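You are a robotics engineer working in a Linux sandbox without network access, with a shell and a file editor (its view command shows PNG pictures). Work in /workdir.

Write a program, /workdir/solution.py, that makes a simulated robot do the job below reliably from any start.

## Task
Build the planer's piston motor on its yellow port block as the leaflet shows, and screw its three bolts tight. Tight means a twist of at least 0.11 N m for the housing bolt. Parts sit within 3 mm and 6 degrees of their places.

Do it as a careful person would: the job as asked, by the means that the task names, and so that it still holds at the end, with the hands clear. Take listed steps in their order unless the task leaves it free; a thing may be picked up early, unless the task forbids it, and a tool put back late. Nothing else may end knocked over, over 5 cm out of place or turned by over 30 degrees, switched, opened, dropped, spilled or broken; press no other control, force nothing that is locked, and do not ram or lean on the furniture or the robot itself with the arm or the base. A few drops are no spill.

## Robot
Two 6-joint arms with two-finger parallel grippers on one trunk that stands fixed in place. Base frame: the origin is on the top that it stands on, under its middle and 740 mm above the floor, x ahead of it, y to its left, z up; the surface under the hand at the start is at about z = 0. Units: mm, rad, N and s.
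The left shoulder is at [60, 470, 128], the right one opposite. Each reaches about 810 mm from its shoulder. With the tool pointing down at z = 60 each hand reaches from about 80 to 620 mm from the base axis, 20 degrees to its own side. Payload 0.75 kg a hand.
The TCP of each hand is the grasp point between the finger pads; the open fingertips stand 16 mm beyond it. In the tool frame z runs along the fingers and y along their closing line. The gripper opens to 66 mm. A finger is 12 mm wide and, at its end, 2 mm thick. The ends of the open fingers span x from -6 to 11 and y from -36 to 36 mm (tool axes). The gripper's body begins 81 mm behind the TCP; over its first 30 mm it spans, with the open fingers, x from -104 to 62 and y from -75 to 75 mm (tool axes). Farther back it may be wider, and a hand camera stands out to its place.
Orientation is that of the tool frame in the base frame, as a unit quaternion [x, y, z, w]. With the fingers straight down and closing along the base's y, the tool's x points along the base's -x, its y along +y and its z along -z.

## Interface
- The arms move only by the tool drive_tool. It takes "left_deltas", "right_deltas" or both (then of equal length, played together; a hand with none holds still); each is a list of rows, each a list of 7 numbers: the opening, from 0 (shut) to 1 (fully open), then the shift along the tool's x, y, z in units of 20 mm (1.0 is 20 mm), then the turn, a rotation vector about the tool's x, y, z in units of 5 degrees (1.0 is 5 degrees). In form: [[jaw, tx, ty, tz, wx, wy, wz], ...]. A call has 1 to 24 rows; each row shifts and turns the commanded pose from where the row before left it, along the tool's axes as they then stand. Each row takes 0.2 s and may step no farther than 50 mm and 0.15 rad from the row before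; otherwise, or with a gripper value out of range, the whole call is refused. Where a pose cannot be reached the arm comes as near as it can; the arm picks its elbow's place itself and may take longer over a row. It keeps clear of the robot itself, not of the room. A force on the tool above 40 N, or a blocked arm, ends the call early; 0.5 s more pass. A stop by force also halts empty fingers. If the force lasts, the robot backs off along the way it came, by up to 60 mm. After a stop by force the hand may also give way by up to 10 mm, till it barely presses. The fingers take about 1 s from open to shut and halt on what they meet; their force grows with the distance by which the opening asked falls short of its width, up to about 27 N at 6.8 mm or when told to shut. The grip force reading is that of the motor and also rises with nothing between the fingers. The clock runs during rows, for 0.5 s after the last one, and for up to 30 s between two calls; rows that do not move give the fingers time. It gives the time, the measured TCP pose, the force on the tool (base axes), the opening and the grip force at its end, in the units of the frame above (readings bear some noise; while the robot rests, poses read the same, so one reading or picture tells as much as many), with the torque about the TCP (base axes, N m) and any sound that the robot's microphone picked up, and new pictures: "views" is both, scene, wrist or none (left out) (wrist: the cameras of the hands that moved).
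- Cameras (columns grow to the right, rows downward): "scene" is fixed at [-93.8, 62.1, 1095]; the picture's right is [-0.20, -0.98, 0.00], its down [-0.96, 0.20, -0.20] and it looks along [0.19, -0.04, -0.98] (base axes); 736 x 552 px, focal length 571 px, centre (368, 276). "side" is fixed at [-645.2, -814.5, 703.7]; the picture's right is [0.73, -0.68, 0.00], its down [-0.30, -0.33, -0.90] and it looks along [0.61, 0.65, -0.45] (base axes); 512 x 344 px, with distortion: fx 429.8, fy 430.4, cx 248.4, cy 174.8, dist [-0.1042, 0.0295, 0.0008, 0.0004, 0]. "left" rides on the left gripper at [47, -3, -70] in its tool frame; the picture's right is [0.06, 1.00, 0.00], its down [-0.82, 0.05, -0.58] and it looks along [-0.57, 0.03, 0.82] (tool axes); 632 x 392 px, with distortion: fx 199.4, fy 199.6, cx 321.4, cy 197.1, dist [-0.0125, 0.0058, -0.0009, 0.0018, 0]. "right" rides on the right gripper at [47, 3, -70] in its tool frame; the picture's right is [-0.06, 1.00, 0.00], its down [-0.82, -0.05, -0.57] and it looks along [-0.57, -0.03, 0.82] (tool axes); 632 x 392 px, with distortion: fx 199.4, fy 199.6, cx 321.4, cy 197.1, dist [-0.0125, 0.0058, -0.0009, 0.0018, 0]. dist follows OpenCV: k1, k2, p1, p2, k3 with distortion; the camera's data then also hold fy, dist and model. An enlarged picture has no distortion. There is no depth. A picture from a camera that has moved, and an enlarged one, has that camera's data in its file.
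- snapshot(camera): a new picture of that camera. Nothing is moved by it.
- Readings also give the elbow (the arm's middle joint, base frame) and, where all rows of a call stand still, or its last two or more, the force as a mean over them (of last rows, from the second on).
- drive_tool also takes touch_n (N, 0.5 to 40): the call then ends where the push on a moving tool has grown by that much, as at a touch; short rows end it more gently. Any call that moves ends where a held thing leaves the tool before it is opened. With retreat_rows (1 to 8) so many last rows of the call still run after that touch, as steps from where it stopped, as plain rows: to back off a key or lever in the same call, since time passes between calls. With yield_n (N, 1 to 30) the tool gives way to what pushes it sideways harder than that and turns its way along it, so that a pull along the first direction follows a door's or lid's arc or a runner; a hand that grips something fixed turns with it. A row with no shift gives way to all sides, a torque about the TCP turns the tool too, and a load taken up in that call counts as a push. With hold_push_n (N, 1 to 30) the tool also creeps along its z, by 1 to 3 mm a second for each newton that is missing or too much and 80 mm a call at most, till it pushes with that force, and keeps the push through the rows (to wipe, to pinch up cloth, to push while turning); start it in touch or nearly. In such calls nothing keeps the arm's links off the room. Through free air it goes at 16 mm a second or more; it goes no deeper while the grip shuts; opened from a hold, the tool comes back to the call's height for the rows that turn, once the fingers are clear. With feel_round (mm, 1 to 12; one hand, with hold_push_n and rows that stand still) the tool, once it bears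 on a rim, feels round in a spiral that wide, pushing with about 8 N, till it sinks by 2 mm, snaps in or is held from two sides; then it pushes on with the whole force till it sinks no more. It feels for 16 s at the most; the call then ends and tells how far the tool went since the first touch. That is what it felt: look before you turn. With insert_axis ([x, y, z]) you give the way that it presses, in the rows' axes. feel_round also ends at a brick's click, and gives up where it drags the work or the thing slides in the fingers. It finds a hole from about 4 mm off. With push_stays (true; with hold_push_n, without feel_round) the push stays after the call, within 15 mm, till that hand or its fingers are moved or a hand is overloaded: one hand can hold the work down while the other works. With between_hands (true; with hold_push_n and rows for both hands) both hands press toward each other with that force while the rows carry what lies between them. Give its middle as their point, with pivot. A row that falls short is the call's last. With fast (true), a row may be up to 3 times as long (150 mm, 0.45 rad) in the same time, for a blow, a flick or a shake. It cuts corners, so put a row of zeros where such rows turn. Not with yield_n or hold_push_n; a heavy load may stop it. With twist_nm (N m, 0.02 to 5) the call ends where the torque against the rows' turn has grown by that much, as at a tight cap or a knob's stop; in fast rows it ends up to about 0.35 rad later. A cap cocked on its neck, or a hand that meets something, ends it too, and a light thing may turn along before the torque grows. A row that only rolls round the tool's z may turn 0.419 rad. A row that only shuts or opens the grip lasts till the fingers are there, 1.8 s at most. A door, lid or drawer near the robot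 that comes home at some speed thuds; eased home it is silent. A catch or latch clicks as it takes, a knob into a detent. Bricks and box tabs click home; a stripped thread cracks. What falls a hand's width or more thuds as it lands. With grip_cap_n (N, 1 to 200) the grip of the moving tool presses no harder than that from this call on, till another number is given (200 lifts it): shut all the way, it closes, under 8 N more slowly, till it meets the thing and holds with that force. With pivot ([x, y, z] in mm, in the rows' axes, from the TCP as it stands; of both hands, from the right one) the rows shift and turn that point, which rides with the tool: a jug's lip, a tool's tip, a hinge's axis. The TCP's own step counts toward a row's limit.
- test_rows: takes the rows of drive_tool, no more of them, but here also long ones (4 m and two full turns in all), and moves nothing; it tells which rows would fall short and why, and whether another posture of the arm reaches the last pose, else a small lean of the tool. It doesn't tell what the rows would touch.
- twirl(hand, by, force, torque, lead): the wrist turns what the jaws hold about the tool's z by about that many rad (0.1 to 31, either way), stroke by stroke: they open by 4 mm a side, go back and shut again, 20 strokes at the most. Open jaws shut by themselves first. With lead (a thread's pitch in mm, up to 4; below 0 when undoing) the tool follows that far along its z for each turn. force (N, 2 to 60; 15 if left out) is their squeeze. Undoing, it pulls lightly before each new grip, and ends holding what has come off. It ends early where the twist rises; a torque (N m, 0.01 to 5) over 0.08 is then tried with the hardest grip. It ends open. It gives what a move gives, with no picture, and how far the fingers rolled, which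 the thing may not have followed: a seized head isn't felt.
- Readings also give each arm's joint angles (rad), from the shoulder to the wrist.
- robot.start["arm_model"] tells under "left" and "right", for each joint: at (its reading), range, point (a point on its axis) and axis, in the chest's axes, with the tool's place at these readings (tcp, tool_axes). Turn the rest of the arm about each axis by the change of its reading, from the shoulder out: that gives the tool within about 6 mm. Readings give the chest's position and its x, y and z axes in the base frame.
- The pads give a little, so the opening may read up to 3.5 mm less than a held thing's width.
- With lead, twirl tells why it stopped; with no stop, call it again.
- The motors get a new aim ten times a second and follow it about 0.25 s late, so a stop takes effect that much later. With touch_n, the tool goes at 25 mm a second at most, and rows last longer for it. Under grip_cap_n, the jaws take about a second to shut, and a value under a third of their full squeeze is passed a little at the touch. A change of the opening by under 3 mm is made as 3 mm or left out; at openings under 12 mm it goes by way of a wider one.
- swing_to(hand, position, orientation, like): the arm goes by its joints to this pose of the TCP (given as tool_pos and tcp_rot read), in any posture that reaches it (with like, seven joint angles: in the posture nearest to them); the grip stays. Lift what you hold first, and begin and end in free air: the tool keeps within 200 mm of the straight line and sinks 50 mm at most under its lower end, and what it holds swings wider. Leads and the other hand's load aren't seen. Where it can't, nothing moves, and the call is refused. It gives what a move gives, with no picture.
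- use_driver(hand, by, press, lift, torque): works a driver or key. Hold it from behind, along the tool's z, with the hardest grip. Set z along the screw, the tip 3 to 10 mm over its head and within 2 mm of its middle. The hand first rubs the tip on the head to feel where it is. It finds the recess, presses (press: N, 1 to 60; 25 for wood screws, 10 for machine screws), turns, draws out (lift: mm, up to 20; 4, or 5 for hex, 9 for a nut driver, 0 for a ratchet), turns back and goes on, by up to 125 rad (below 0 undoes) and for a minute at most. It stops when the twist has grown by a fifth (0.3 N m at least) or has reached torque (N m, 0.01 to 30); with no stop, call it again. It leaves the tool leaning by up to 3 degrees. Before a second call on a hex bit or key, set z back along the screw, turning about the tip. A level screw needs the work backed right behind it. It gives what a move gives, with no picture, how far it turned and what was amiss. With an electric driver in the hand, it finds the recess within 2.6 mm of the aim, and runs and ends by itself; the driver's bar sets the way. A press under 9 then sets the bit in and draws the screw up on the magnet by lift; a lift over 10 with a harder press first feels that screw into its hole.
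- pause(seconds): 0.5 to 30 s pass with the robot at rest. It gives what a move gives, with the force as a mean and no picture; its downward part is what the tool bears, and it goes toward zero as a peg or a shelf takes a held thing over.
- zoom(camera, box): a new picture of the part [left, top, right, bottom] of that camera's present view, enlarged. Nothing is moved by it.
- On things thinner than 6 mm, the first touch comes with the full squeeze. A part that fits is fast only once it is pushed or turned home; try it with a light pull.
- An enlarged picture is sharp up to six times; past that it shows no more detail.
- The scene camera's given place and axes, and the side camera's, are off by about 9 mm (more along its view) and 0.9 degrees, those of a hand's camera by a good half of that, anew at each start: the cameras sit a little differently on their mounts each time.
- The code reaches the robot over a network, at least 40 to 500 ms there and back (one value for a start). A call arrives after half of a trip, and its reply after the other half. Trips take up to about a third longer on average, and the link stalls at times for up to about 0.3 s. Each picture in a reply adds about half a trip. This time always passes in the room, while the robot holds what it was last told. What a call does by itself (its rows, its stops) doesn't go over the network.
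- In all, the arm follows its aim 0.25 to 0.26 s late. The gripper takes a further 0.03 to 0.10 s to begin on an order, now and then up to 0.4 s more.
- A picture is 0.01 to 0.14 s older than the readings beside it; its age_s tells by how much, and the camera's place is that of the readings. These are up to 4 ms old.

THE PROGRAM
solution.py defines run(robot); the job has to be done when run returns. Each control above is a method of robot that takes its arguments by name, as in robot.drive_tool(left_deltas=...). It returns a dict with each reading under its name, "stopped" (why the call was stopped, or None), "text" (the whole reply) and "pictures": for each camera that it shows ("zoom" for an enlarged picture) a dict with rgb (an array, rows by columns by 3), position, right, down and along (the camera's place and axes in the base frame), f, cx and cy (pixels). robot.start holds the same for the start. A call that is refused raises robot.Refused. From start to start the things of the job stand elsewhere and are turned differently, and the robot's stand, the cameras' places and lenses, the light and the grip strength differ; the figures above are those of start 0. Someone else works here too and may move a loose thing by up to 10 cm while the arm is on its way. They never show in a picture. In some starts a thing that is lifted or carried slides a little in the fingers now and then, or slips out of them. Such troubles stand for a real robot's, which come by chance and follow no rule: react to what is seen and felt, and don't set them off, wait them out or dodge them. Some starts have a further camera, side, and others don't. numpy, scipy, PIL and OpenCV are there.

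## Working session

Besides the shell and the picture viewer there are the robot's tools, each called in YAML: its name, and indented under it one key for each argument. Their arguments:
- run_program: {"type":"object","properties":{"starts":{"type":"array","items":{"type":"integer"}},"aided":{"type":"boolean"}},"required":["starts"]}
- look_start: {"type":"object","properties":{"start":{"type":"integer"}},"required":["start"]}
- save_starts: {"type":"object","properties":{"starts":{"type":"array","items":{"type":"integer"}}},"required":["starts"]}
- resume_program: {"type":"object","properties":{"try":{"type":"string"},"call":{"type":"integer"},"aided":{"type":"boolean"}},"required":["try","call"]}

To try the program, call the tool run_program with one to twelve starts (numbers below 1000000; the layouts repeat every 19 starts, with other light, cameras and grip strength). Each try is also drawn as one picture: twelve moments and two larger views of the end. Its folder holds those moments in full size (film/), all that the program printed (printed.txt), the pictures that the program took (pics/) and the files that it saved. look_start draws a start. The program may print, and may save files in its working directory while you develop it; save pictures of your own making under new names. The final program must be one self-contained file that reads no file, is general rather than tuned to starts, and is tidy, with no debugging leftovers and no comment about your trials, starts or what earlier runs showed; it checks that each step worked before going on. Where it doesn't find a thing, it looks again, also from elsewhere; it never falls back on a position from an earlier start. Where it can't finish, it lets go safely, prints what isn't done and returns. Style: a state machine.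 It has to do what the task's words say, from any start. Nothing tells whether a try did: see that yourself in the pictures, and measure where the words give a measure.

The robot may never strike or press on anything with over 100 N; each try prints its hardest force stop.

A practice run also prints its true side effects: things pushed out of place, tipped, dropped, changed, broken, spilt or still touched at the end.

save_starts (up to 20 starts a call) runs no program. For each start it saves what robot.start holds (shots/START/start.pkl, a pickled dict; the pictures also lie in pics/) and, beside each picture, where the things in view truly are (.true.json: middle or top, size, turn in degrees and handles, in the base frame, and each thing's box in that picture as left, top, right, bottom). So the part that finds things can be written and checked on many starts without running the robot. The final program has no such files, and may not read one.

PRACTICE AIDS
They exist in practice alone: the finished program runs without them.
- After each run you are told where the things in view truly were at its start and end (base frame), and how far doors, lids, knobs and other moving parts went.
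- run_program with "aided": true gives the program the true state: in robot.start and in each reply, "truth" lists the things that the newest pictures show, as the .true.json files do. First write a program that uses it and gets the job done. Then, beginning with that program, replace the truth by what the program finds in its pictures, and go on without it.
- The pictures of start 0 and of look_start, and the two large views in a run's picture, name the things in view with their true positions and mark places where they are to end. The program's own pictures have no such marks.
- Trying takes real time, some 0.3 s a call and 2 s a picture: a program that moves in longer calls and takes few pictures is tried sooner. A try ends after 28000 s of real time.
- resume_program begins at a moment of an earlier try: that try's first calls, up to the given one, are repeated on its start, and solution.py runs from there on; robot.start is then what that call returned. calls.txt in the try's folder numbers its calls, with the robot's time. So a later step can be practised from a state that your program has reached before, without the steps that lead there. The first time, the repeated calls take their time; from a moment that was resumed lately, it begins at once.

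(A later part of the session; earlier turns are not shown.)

View /workdir/runs/001_start0/z0.png

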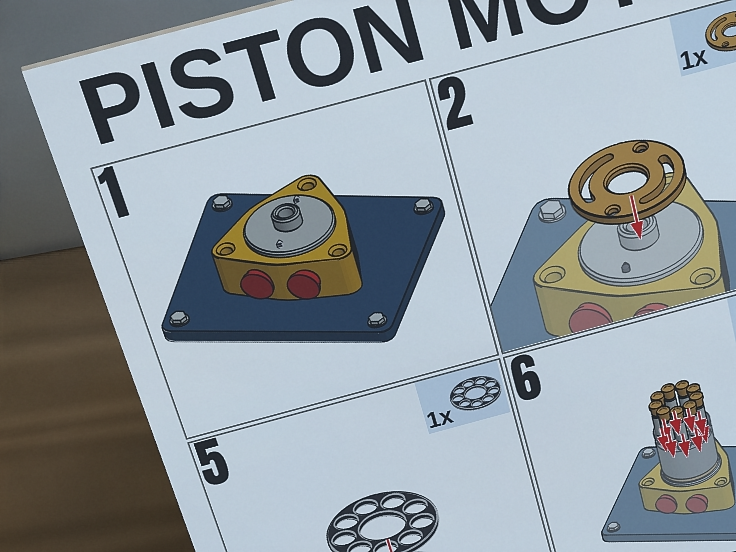

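View /workdir/runs/001_start0/z1.png

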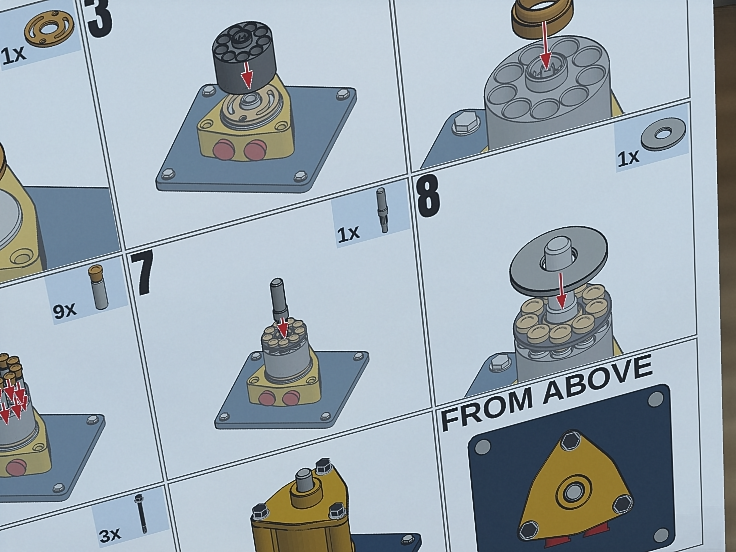

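View /workdir/runs/001_start0/z2.png

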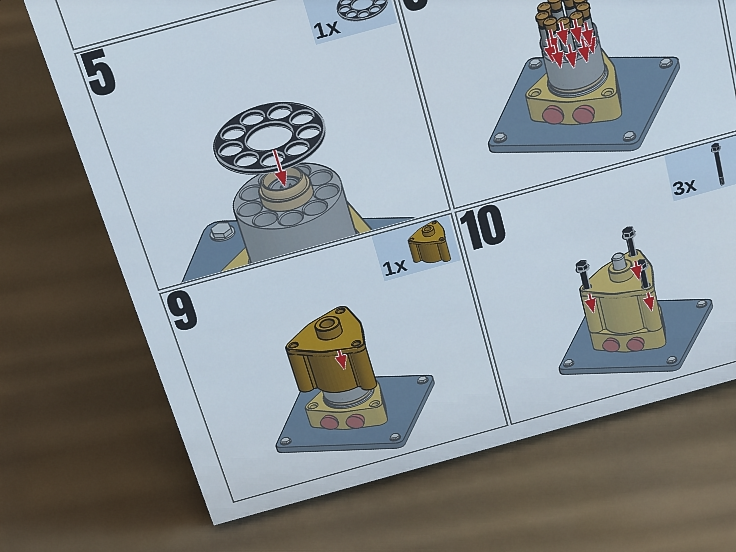

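View /workdir/runs/001_start0/z3.png

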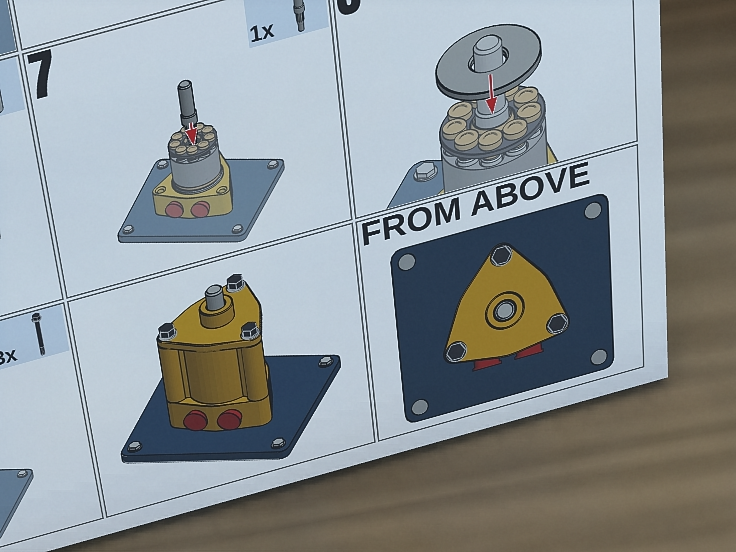

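View /workdir/runs/001_start0/z5.png

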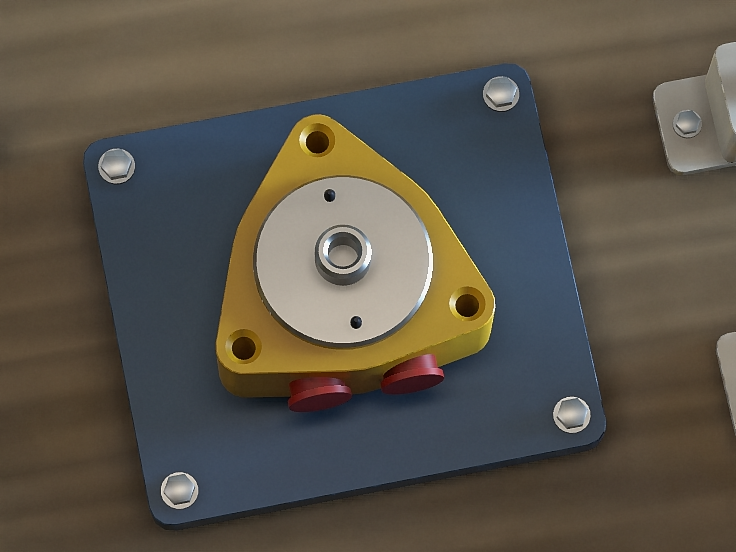

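View /workdir/runs/001_start0/z6.png

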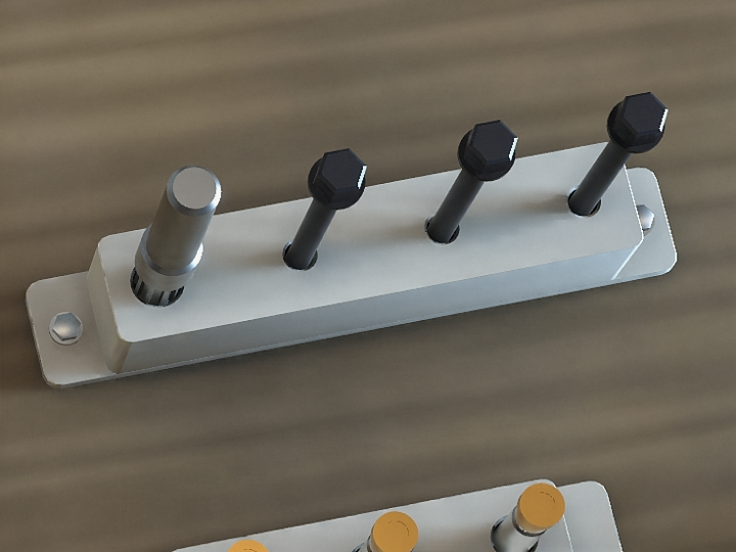

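View /workdir/runs/001_start0/z7.png

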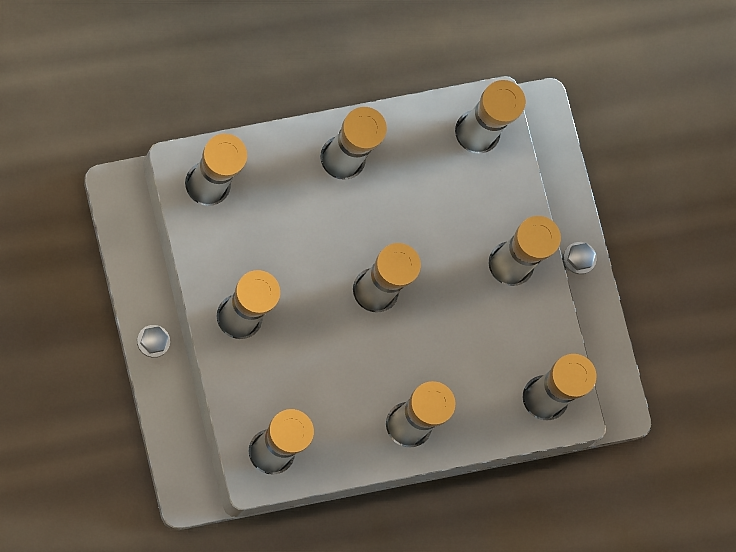

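View /workdir/runs/001_start0/z8.png

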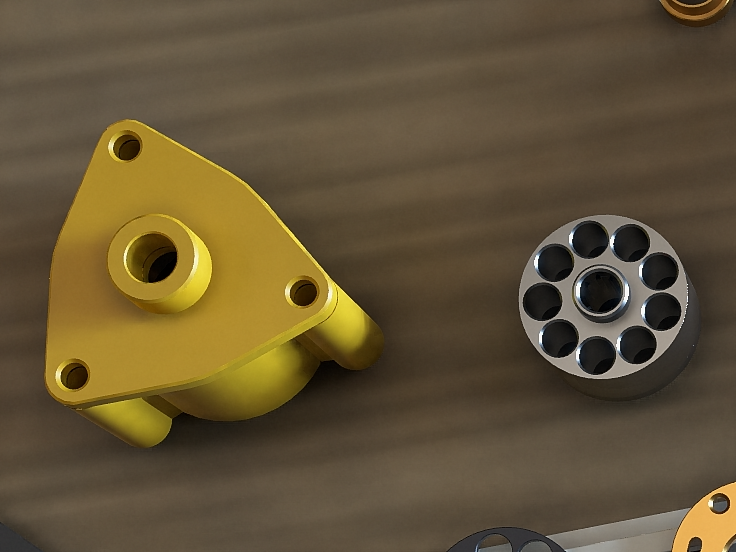

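View /workdir/runs/001_start0/z9.png

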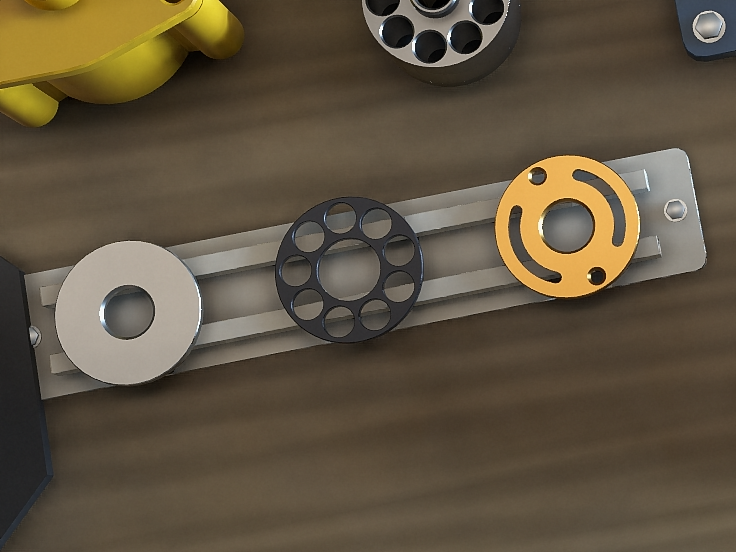

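```bash
cd /workdir; cat > /tmp/m.py <<'EOF'
import pickle, numpy as np, json
from PIL import Image
ims=[]
for i in range(19):
    s=pickle.load(open(f'shots/{i}/start.pkl','rb'))
    t=json.load(open(f'shots/{i}/pics/000_scene.true.json'))['things']
    p=s['pictures']['scene']
    print(i, list(s['pictures']), p['position'], p['along'],p['right'], round(p['f']), p['rgb'].shape, 'L',s['left_tool_pos'],'R',s['right_tool_pos'], s['chest position'], s['arm_model']['left']['point'][0], s['arm_model']['right']['point'][0])
    pis=np.array([x['centre'] for x in t if x['name']=='motor piston'])
    print('    ', [(x['name'][:8],[int(v) for v in x['centre']],int(x['yaw'])) for x in t if x['name']!='motor piston'], len(pis), pis.mean(0).round())
    ims.append(p['rgb'])
for k in range(0,19,6):
    W=Image.new('RGB',(736*3,552*2))
    for j,im in enumerate(ims[k:k+6]):
        W.paste(Image.fromarray(im),((j%3)*736,(j//3)*552))
    W.save(f'/tmp/m{k//6}.png')
EOF
python3 /tmp/m.py
```

```text
0 ['scene', 'right', 'left', 'side'] [ -93.8   62.1 1095. ] [ 0.1918 -0.0392 -0.9806] [-0.2003 -0.9797  0.    ] 571 (552, 736, 3) L [395.5, 470.5, 204.3] R [279.5, -311.8, 352.8] [0.1, -0.1, 127.9] [60.0, 470.0, -48.0] [60.0, -470.0, -48.0]
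     [('valve pl', [75, 145, 16], -70), ('cylinder', [175, 179, 24], -86), ('ball gui', [295, 129, 7], -108), ('piston r', [75, 235, 15], -90), ('drive sh', [250, -166, 58], -90), ('thrust p', [75, 325, 16], -90), ('motor ho', [210, 320, 49], -80)] 9 [ 105. -215.   29.]
1 ['scene', 'right', 'left', 'side'] [  43.5   66.2 1164.9] [ 0.2058 -0.0486 -0.9774] [-0.2297 -0.9733  0.    ] 449 (552, 736, 3) L [396.5, 470.7, 274.4] R [330.5, -414.5, 279.1] [-0.1, 0.1, 128.0] [60.0, 470.0, -48.0] [60.0, -470.0, -48.0]
     [('valve pl', [75, 145, 16], -70), ('cylinder', [180, 167, 24], -102), ('ball gui', [262, 170, 7], -65), ('piston r', [75, 235, 15], -90), ('drive sh', [250, -166, 58], -90), ('thrust p', [75, 325, 16], -90), ('motor ho', [226, 285, 49], -89)] 9 [ 105. -215.   29.]
2 ['scene', 'right', 'left', 'side'] [ -44.3  322.4 1091.6] [ 0.2636 -0.2419 -0.9338] [-0.676  -0.7369  0.    ] 594 (552, 736, 3) L [396.9, 470.4, 303.9] R [294.5, -334.4, 307.0] [0.0, -0.1, 128.0] [60.0, 470.0, -48.0] [60.0, -470.0, -48.0]
     [('valve pl', [75, 145, 16], -70), ('cylinder', [161, 146, 24], -96), ('ball gui', [236, 163, 7], -112), ('piston r', [75, 235, 15], -90), ('drive sh', [250, -166, 58], -90), ('thrust p', [75, 325, 16], -90), ('motor ho', [286, 265, 49], -102)] 9 [ 105. -215.   29.]
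3 ['scene', 'right', 'left', 'side'] [-104.4 -219.8 1108.5] [ 0.2876  0.1001 -0.9525] [ 0.3287 -0.9444  0.    ] 530 (552, 736, 3) L [395.5, 469.8, 204.3] R [334.6, -426.5, 333.8] [0.1, 0.1, 128.1] [60.0, 470.0, -48.0] [60.0, -470.0, -48.0]
     [('valve pl', [75, 145, 16], -70), ('cylinder', [174, 146, 24], -76), ('ball gui', [307, 158, 7], -117), ('piston r', [75, 235, 15], -90), ('drive sh', [250, -166, 58], -90), ('thrust p', [75, 325, 16], -90), ('motor ho', [290, 276, 49], -80)] 9 [ 105. -215.   29.]
4 ['scene', 'right', 'left', 'side'] [-170.5  230.8 1101.9] [ 0.3466 -0.1248 -0.9297] [-0.3387 -0.9409  0.    ] 615 (552, 736, 3) L [397.0, 470.4, 299.0] R [347.6, -388.1, 303.8] [0.0, 0.0, 128.0] [60.0, 470.0, -48.0] [60.0, -470.0, -48.0]
     [('valve pl', [75, 145, 16], -70), ('cylinder', [165, 177, 24], -84), ('ball gui', [237, 138, 7], -82), ('piston r', [75, 235, 15], -90), ('drive sh', [250, -166, 58], -90), ('thrust p', [75, 325, 16], -90), ('motor ho', [255, 313, 49], -98)] 9 [ 105. -215.   29.]
5 ['scene', 'right', 'left', 'side'] [-123.3  363.6 1049.1] [ 0.2507 -0.3268 -0.9112] [-0.7934 -0.6087  0.    ] 710 (552, 736, 3) L [396.1, 469.5, 204.6] R [256.2, -331.1, 365.0] [-0.0, 0.1, 128.0] [60.0, 470.0, -48.0] [60.0, -470.0, -48.0]
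     [('valve pl', [75, 145, 16], -70), ('cylinder', [192, 155, 24], -79), ('ball gui', [280, 202, 7], -82), ('piston r', [75, 235, 15], -90), ('drive sh', [250, -166, 58], -90), ('thrust p', [75, 325, 16], -90), ('motor ho', [301, 310, 49], -55)] 9 [ 105. -215.   29.]
6 ['scene', 'right', 'left', 'side'] [-252.2 -257.4 1376.8] [ 0.3121  0.1875 -0.9314] [ 0.515  -0.8572  0.    ] 723 (552, 736, 3) L [396.0, 469.5, 204.6] R [275.0, -316.1, 317.8] [-0.1, 0.1, 128.2] [60.0, 470.0, -48.0] [60.0, -470.0, -48.0]
     [('valve pl', [75, 145, 16], -70), ('cylinder', [185, 140, 24], -82), ('ball gui', [183, 206, 7], -90), ('piston r', [75, 235, 15], -90), ('drive sh', [250, -166, 58], -90), ('thrust p', [75, 325, 16], -90), ('motor ho', [276, 256, 49], -86)] 9 [ 105. -215.   29.]
7 ['scene', 'right', 'left', 'side'] [ -51.2  231.6 1127.3] [ 0.1949 -0.0813 -0.9775] [-0.3851 -0.9229  0.    ] 631 (552, 736, 3) L [397.0, 470.4, 309.5] R [349.9, -384.1, 313.6] [0.1, 0.1, 128.1] [60.0, 470.0, -48.0] [60.0, -470.0, -48.0]
     [('valve pl', [75, 145, 16], -70), ('cylinder', [194, 166, 24], -78), ('ball gui', [263, 166, 7], -84), ('piston r', [75, 235, 15], -90), ('drive sh', [250, -166, 58], -90), ('thrust p', [75, 325, 16], -90), ('motor ho', [314, 314, 49], -95)] 9 [ 105. -215.   29.]
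8 ['scene', 'right', 'left', 'side'] [ -97.7  -43.9 1132.9] [ 0.2775 -0.0416 -0.9598] [-0.1482 -0.989   0.    ] 479 (552, 736, 3) L [397.1, 469.3, 282.5] R [340.5, -410.6, 286.7] [-0.2, 0.1, 128.1] [60.0, 470.0, -48.0] [60.0, -470.0, -48.0]
     [('valve pl', [75, 145, 16], -70), ('cylinder', [199, 162, 24], -87), ('ball gui', [266, 154, 7], -113), ('piston r', [75, 239, 15], -89), ('drive sh', [250, -166, 58], -90), ('thrust p', [75, 325, 16], -90), ('motor ho', [295, 296, 49], -66)] 9 [ 105. -215.   29.]
9 ['scene', 'right', 'left', 'side'] [-151.7 -105.3 1149.9] [ 0.3402  0.0257 -0.94  ] [ 0.0753 -0.9972  0.    ] 553 (552, 736, 3) L [397.0, 470.9, 309.3] R [299.5, -462.4, 312.7] [0.1, -0.1, 128.0] [60.0, 470.0, -48.0] [60.0, -470.0, -48.0]
     [('valve pl', [75, 145, 16], -70), ('cylinder', [167, 145, 24], -99), ('ball gui', [278, 175, 7], -105), ('piston r', [75, 235, 15], -90), ('drive sh', [250, -166, 58], -90), ('thrust p', [75, 325, 16], -90), ('motor ho', [254, 289, 49], -57)] 9 [ 105. -215.   29.]
10 ['scene', 'right', 'left', 'side'] [ 311.5    2.1 1164.6] [-0.2384  0.0214 -0.9709] [0.0895 0.996  0.    ] 758 (552, 736, 3) L [396.8, 469.8, 263.4] R [295.7, -462.4, 269.0] [0.1, 0.1, 127.9] [60.0, 470.0, -48.0] [60.0, -470.0, -48.0]
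     [('valve pl', [75, 145, 16], -70), ('cylinder', [174, 145, 24], -101), ('ball gui', [255, 147, 7], -67), ('piston r', [75, 235, 15], -90), ('drive sh', [250, -166, 58], -90), ('thrust p', [75, 325, 16], -90), ('motor ho', [273, 266, 49], -49)] 9 [ 105. -215.   29.]
11 ['scene', 'right', 'left', 'side'] [  80.1  205.4 1117.2] [ 0.0626 -0.1688 -0.9837] [-0.9377 -0.3474  0.    ] 636 (552, 736, 3) L [396.1, 470.5, 204.4] R [300.5, -344.1, 325.4] [-0.0, 0.2, 128.1] [60.0, 470.0, -48.0] [60.0, -470.0, -48.0]
     [('valve pl', [75, 145, 16], -70), ('cylinder', [181, 143, 24], -92), ('ball gui', [180, 211, 7], -93), ('piston r', [75, 235, 15], -90), ('drive sh', [250, -166, 58], -90), ('thrust p', [75, 325, 16], -90), ('motor ho', [182, 327, 49], -79)] 9 [ 105. -215.   29.]
12 ['scene', 'right', 'left', 'side'] [-162.3   21.6 1123.2] [ 0.2813 -0.013  -0.9595] [-0.046  -0.9989  0.    ] 606 (552, 736, 3) L [396.4, 469.5, 275.2] R [364.4, -395.3, 279.7] [-0.1, 0.1, 127.9] [60.0, 470.0, -48.0] [60.0, -470.0, -48.0]
     [('valve pl', [75, 145, 16], -70), ('cylinder', [162, 155, 24], -85), ('ball gui', [320, 139, 7], -119), ('piston r', [75, 235, 15], -90), ('drive sh', [250, -166, 58], -90), ('thrust p', [75, 325, 16], -90), ('motor ho', [283, 315, 49], -48)] 9 [ 105. -215.   29.]
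13 ['scene', 'right', 'left', 'side'] [-134.  -133.9 1139.5] [ 0.3282  0.0486 -0.9434] [ 0.1464 -0.9892  0.    ] 522 (552, 736, 3) L [397.0, 469.4, 293.3] R [316.7, -440.8, 297.6] [0.1, -0.3, 128.1] [60.0, 470.0, -48.0] [60.0, -470.0, -48.0]
     [('valve pl', [75, 145, 16], -70), ('cylinder', [200, 166, 24], -98), ('ball gui', [350, 127, 7], -95), ('piston r', [75, 235, 15], -90), ('drive sh', [250, -166, 58], -90), ('thrust p', [75, 325, 16], -90), ('motor ho', [295, 317, 49], -103)] 9 [ 105. -215.   29.]
14 ['scene', 'right', 'left', 'side'] [-118.8  247.9 1106.1] [ 0.2263 -0.0941 -0.9695] [-0.3842 -0.9233  0.    ] 714 (552, 736, 3) L [396.0, 469.8, 204.6] R [278.6, -417.6, 318.7] [0.0, 0.1, 127.8] [60.0, 470.0, -48.0] [60.0, -470.0, -48.0]
     [('valve pl', [75, 145, 16], -70), ('cylinder', [190, 170, 24], -74), ('ball gui', [277, 121, 7], -89), ('piston r', [75, 235, 15], -90), ('drive sh', [250, -166, 58], -90), ('thrust p', [75, 325, 16], -90), ('motor ho', [231, 326, 49], -61)] 9 [ 105. -215.   29.]
15 ['scene', 'right', 'left', 'side'] [-148.4  419.8 1401.2] [ 0.2445 -0.3229 -0.9143] [-0.7972 -0.6037  0.    ] 750 (552, 736, 3) L [395.7, 470.3, 204.6] R [334.5, -361.4, 327.6] [-0.0, -0.0, 128.0] [60.0, 470.0, -48.0] [60.0, -470.0, -48.0]
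     [('valve pl', [75, 145, 16], -70), ('cylinder', [192, 136, 24], -96), ('ball gui', [297, 188, 7], -79), ('piston r', [75, 235, 15], -90), ('drive sh', [250, -166, 58], -90), ('thrust p', [75, 325, 16], -90), ('motor ho', [245, 288, 49], -66)] 9 [ 105. -215.   29.]
16 ['scene', 'right', 'left', 'side'] [-113.5  241.8 1097.6] [ 0.3219 -0.0915 -0.9423] [-0.2735 -0.9619  0.    ] 546 (552, 736, 3) L [396.5, 470.3, 261.2] R [251.1, -378.1, 264.9] [0.1, -0.1, 128.2] [60.0, 470.0, -48.0] [60.0, -470.0, -48.0]
     [('valve pl', [75, 145, 16], -70), ('cylinder', [174, 175, 24], -86), ('ball gui', [305, 179, 7], -116), ('piston r', [75, 235, 15], -90), ('drive sh', [250, -166, 58], -90), ('thrust p', [75, 325, 16], -90), ('motor ho', [252, 320, 49], -60)] 9 [ 105. -215.   29.]
17 ['scene', 'right', 'left', 'side'] [ -93.4  -54.3 1166.9] [ 0.2583 -0.0381 -0.9653] [-0.146  -0.9893  0.    ] 500 (552, 736, 3) L [396.5, 470.7, 253.2] R [319.0, -469.9, 258.4] [0.1, -0.1, 127.9] [60.0, 470.0, -48.0] [60.0, -470.0, -48.0]
     [('valve pl', [75, 145, 16], -70), ('cylinder', [170, 165, 24], -102), ('ball gui', [315, 119, 7], -58), ('piston r', [76, 248, 15], -90), ('drive sh', [250, -166, 58], -90), ('thrust p', [75, 325, 16], -90), ('motor ho', [283, 311, 49], -60)] 9 [ 105. -215.   29.]
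18 ['scene', 'right', 'left', 'side'] [  95.7   93.2 1176.1] [ 0.1503 -0.0916 -0.9844] [-0.5205 -0.8539  0.    ] 477 (552, 736, 3) L [396.8, 470.4, 290.7] R [306.2, -434.6, 295.1] [0.0, 0.0, 128.0] [60.0, 470.0, -48.0] [60.0, -470.0, -48.0]
     [('valve pl', [75, 145, 16], -70), ('cylinder', [186, 161, 24], -104), ('ball gui', [335, 138, 7], -67), ('piston r', [75, 235, 15], -90), ('drive sh', [250, -166, 58], -90), ('thrust p', [75, 325, 16], -90), ('motor ho', [253, 295, 49], -43)] 9 [ 105. -215.   29.]
```

View /tmp/m0.png

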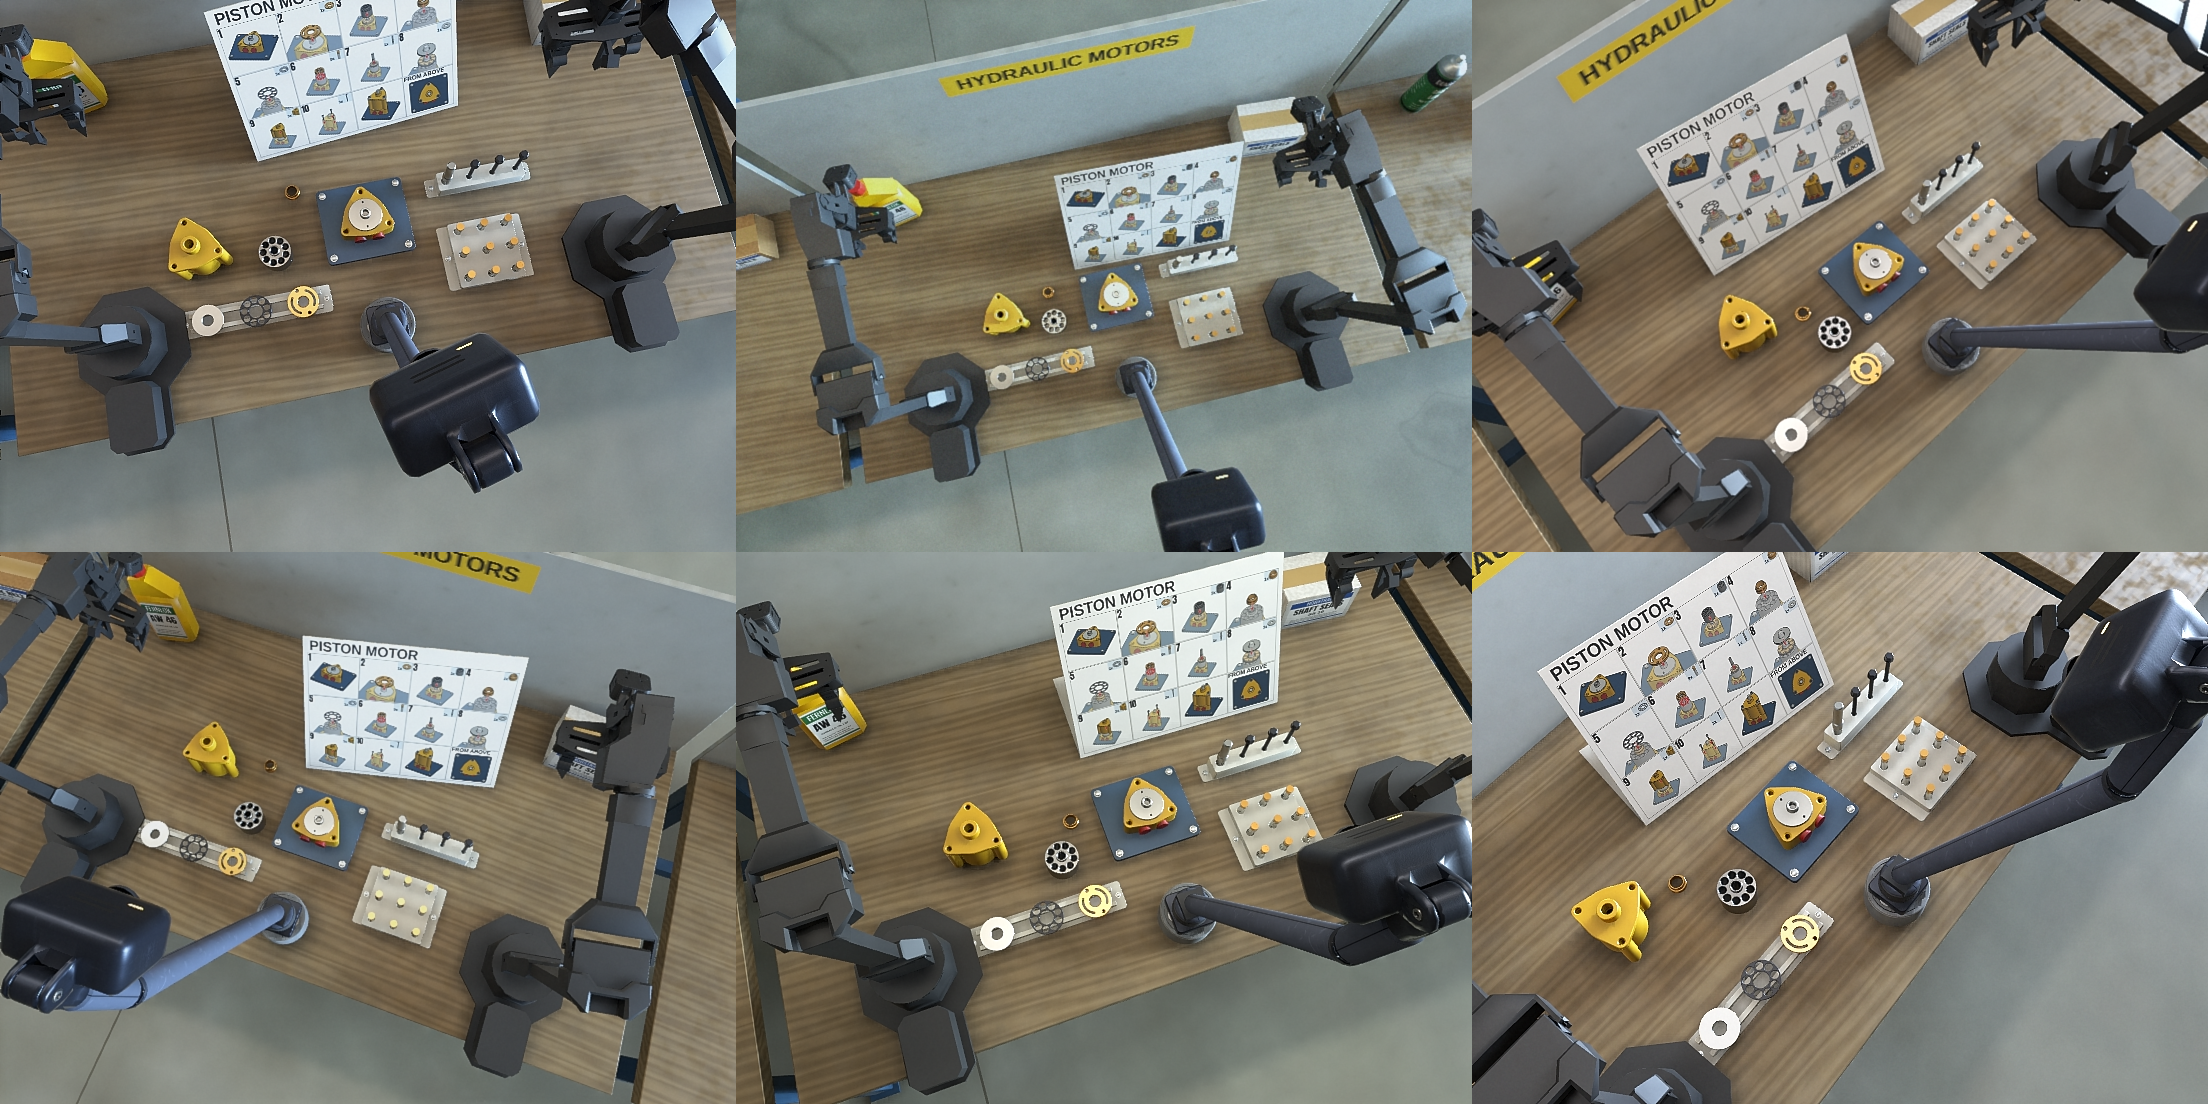

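View /tmp/m1.png

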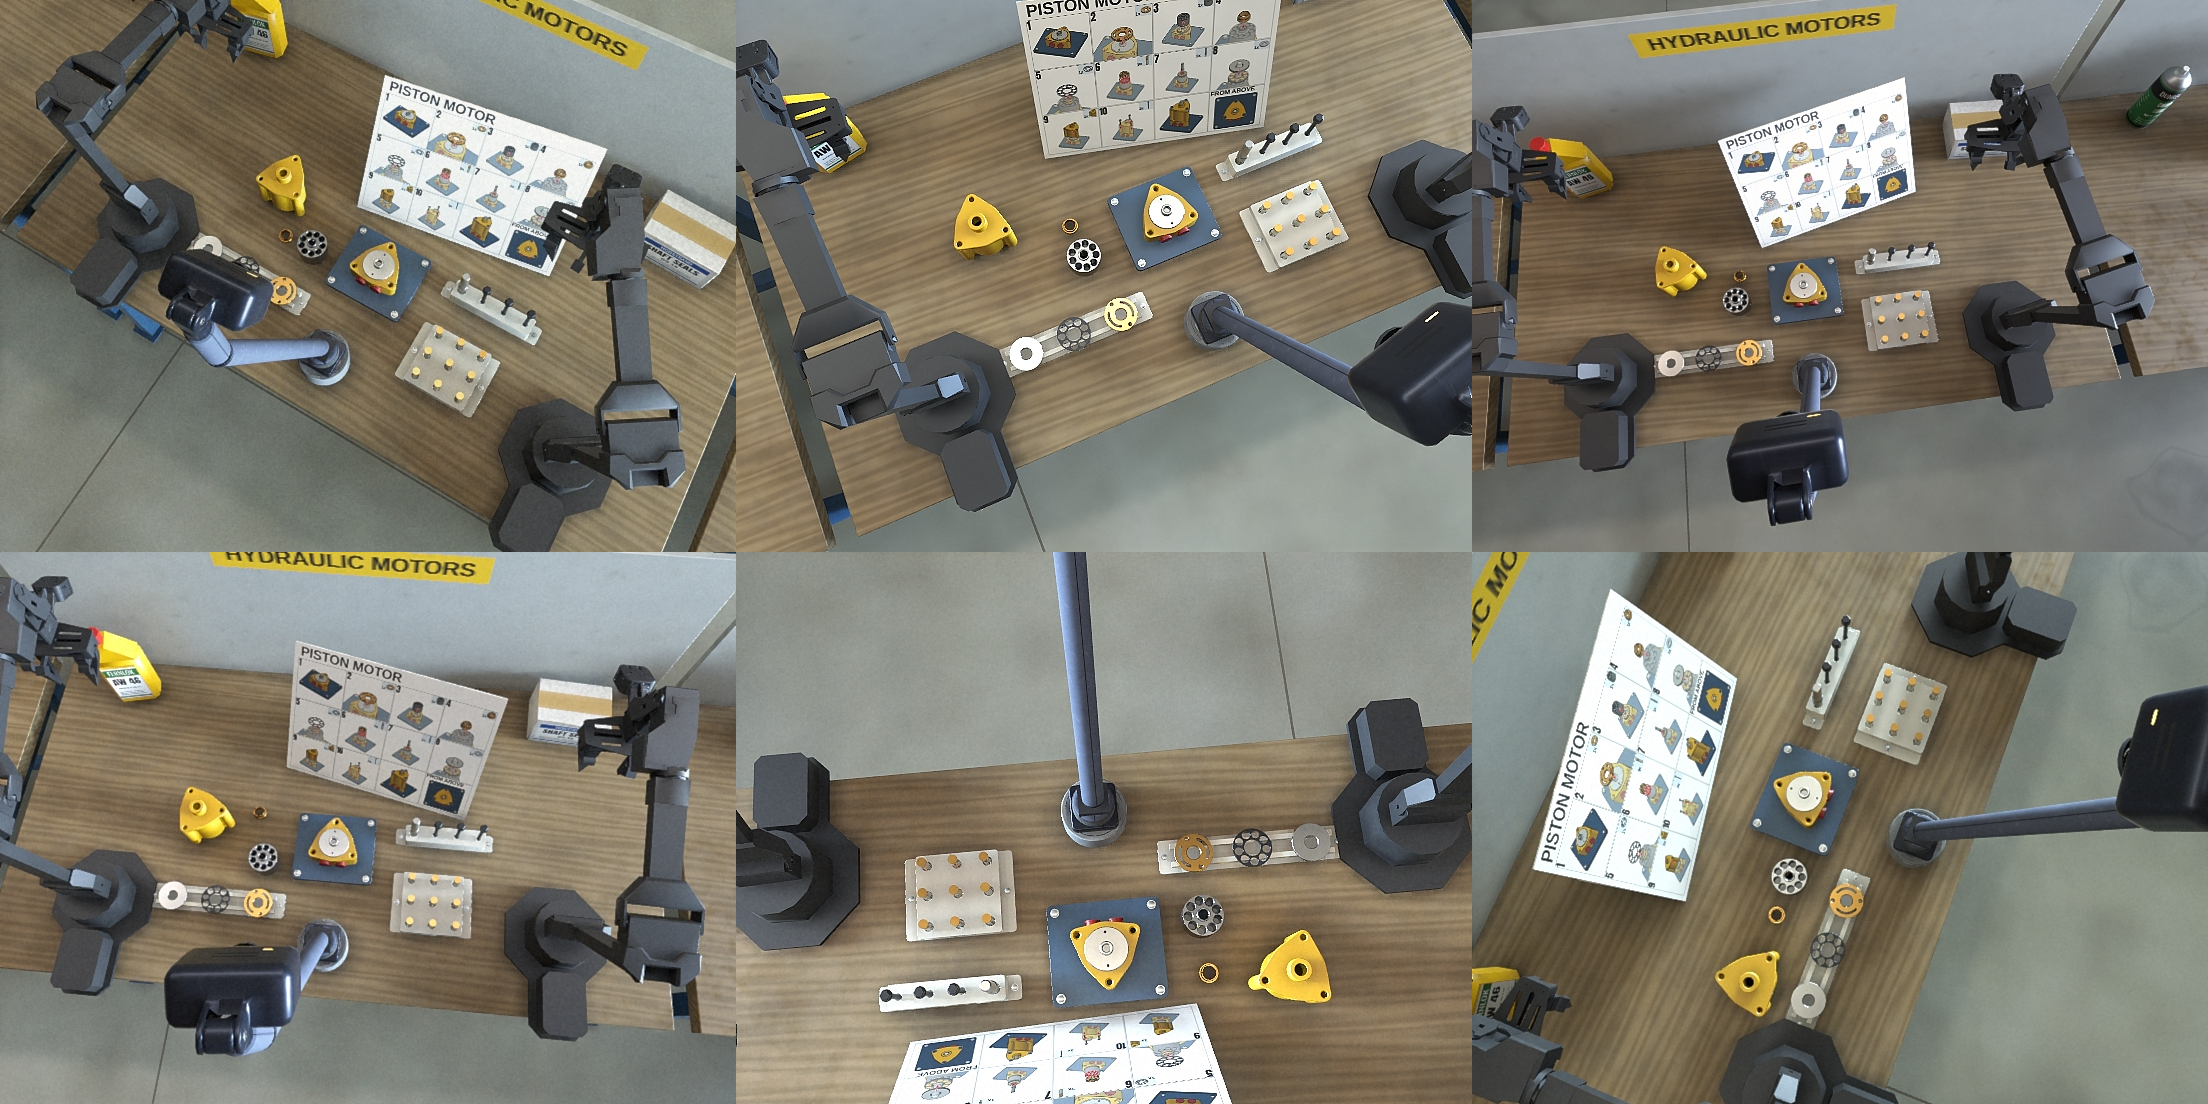

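View /tmp/m2.png

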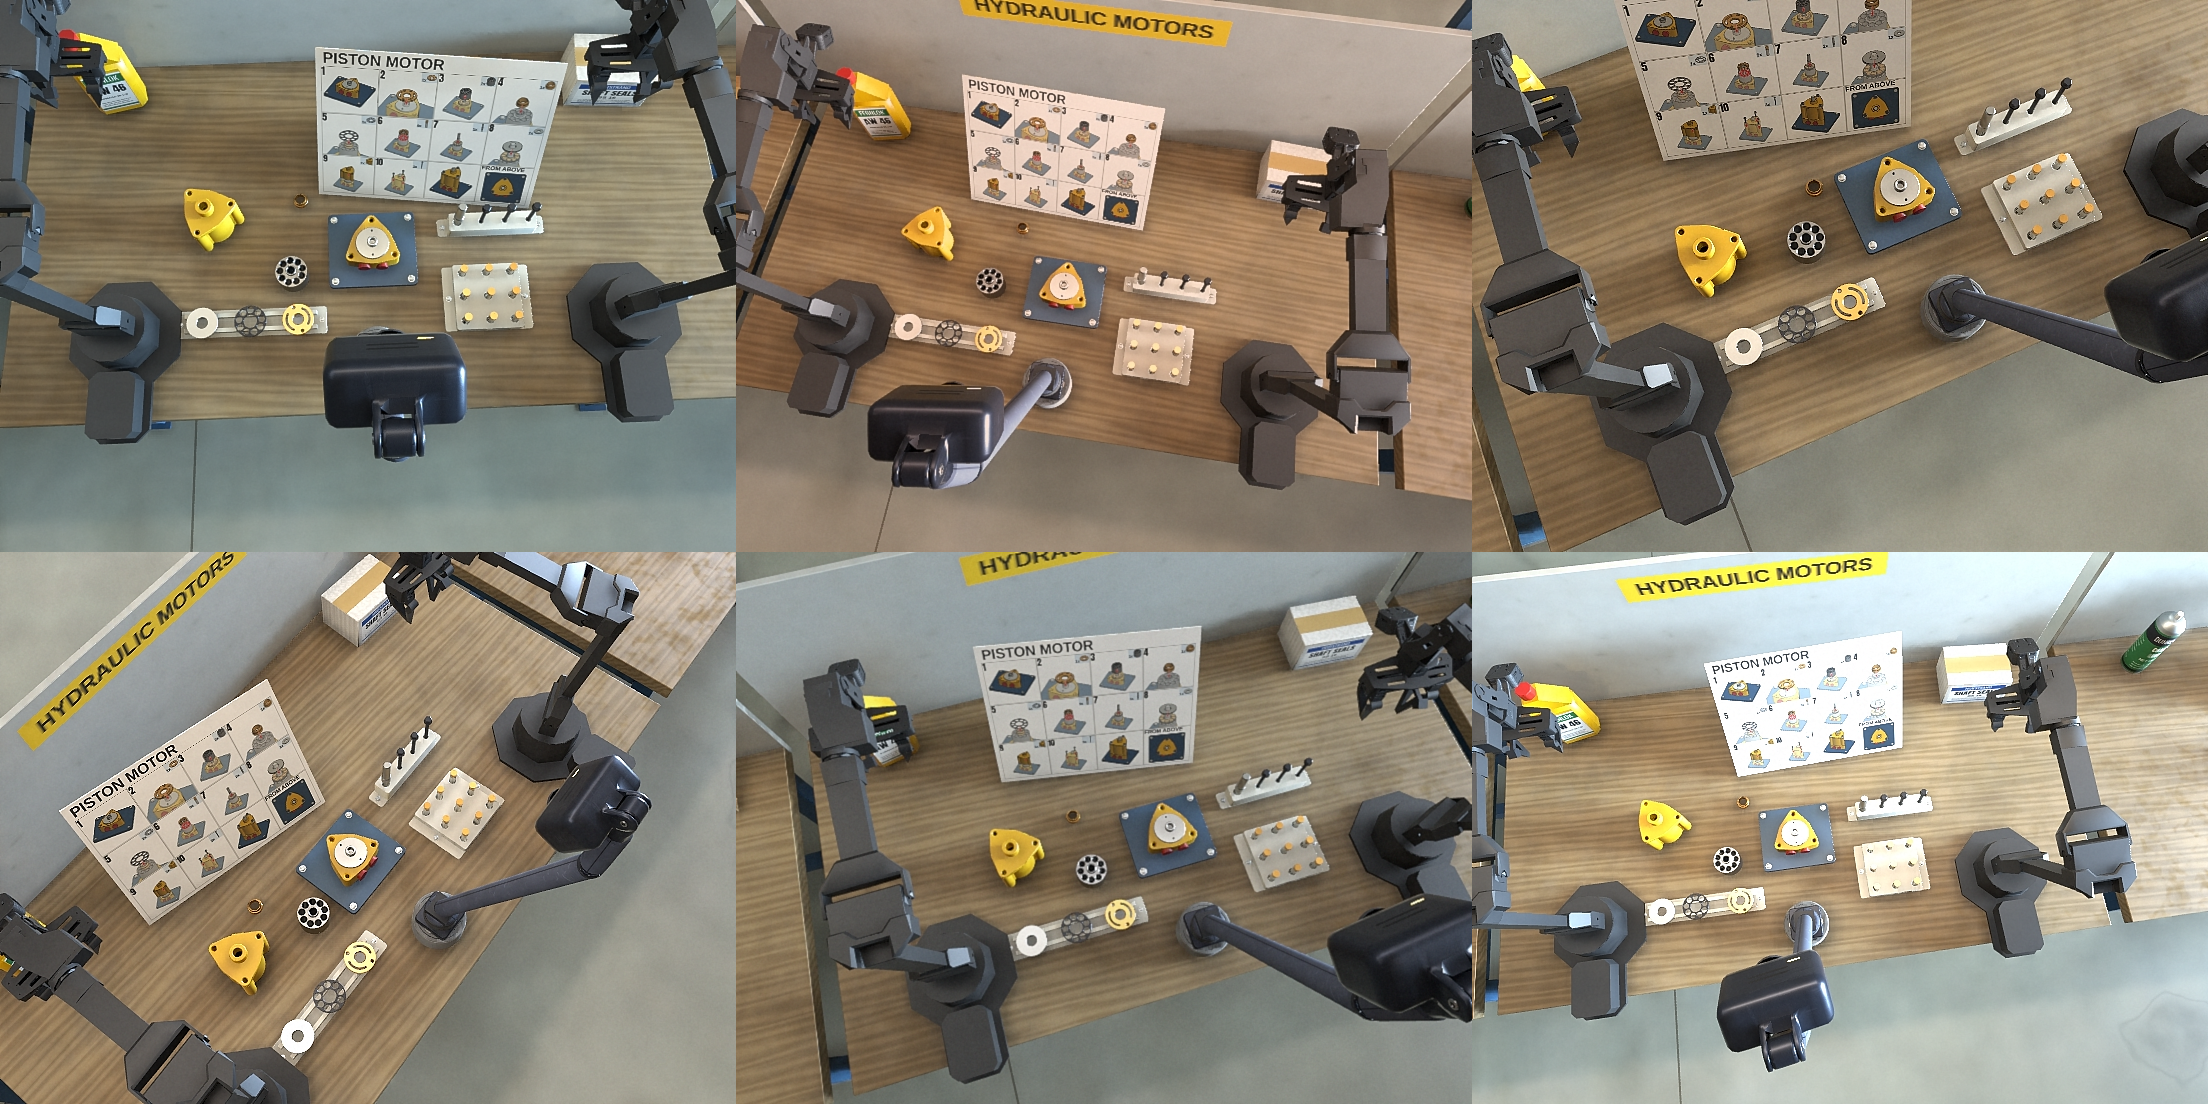

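```bash
cd /workdir; python3 -c "
import numpy, scipy, cv2, PIL
print(numpy.__version__, scipy.__version__, cv2.__version__, PIL.__version__)
import importlib
for m in ['matplotlib','numba','torch','sklearn','skimage','mujoco']:
    try: importlib.import_module(m); print(m,'ok')
    except Exception as e: print(m,'no')
"; which gcc g++ cc; df -h /workdir /tmp; cat runs/001_start0/calls.txt
```

```text
2.3.5 1.16.1 4.12.0 12.3.0
matplotlib no
numba no
torch no
sklearn no
skimage no
mujoco ok
Filesystem      Size  Used Avail Use% Mounted on
/dev/vda        252G  1.5G   80G   2% /
/dev/vda        252G  1.5G   80G   2% /
1 0.2 s zoom
2 0.9 s zoom
3 1.7 s zoom
4 2.4 s zoom
5 3.2 s zoom
6 3.9 s zoom
7 4.7 s zoom
8 5.5 s zoom
9 6.3 s zoom
10 7.0 s zoom
11 7.9 s zoomwhich: no gcc in (/usr/local/sbin:/usr/local/bin:/usr/sbin:/usr/bin:/sbin:/bin)
which: no g++ in (/usr/local/sbin:/usr/local/bin:/usr/sbin:/usr/bin:/sbin:/bin)
which: no cc in (/usr/local/sbin:/usr/local/bin:/usr/sbin:/usr/bin:/sbin:/bin)
```

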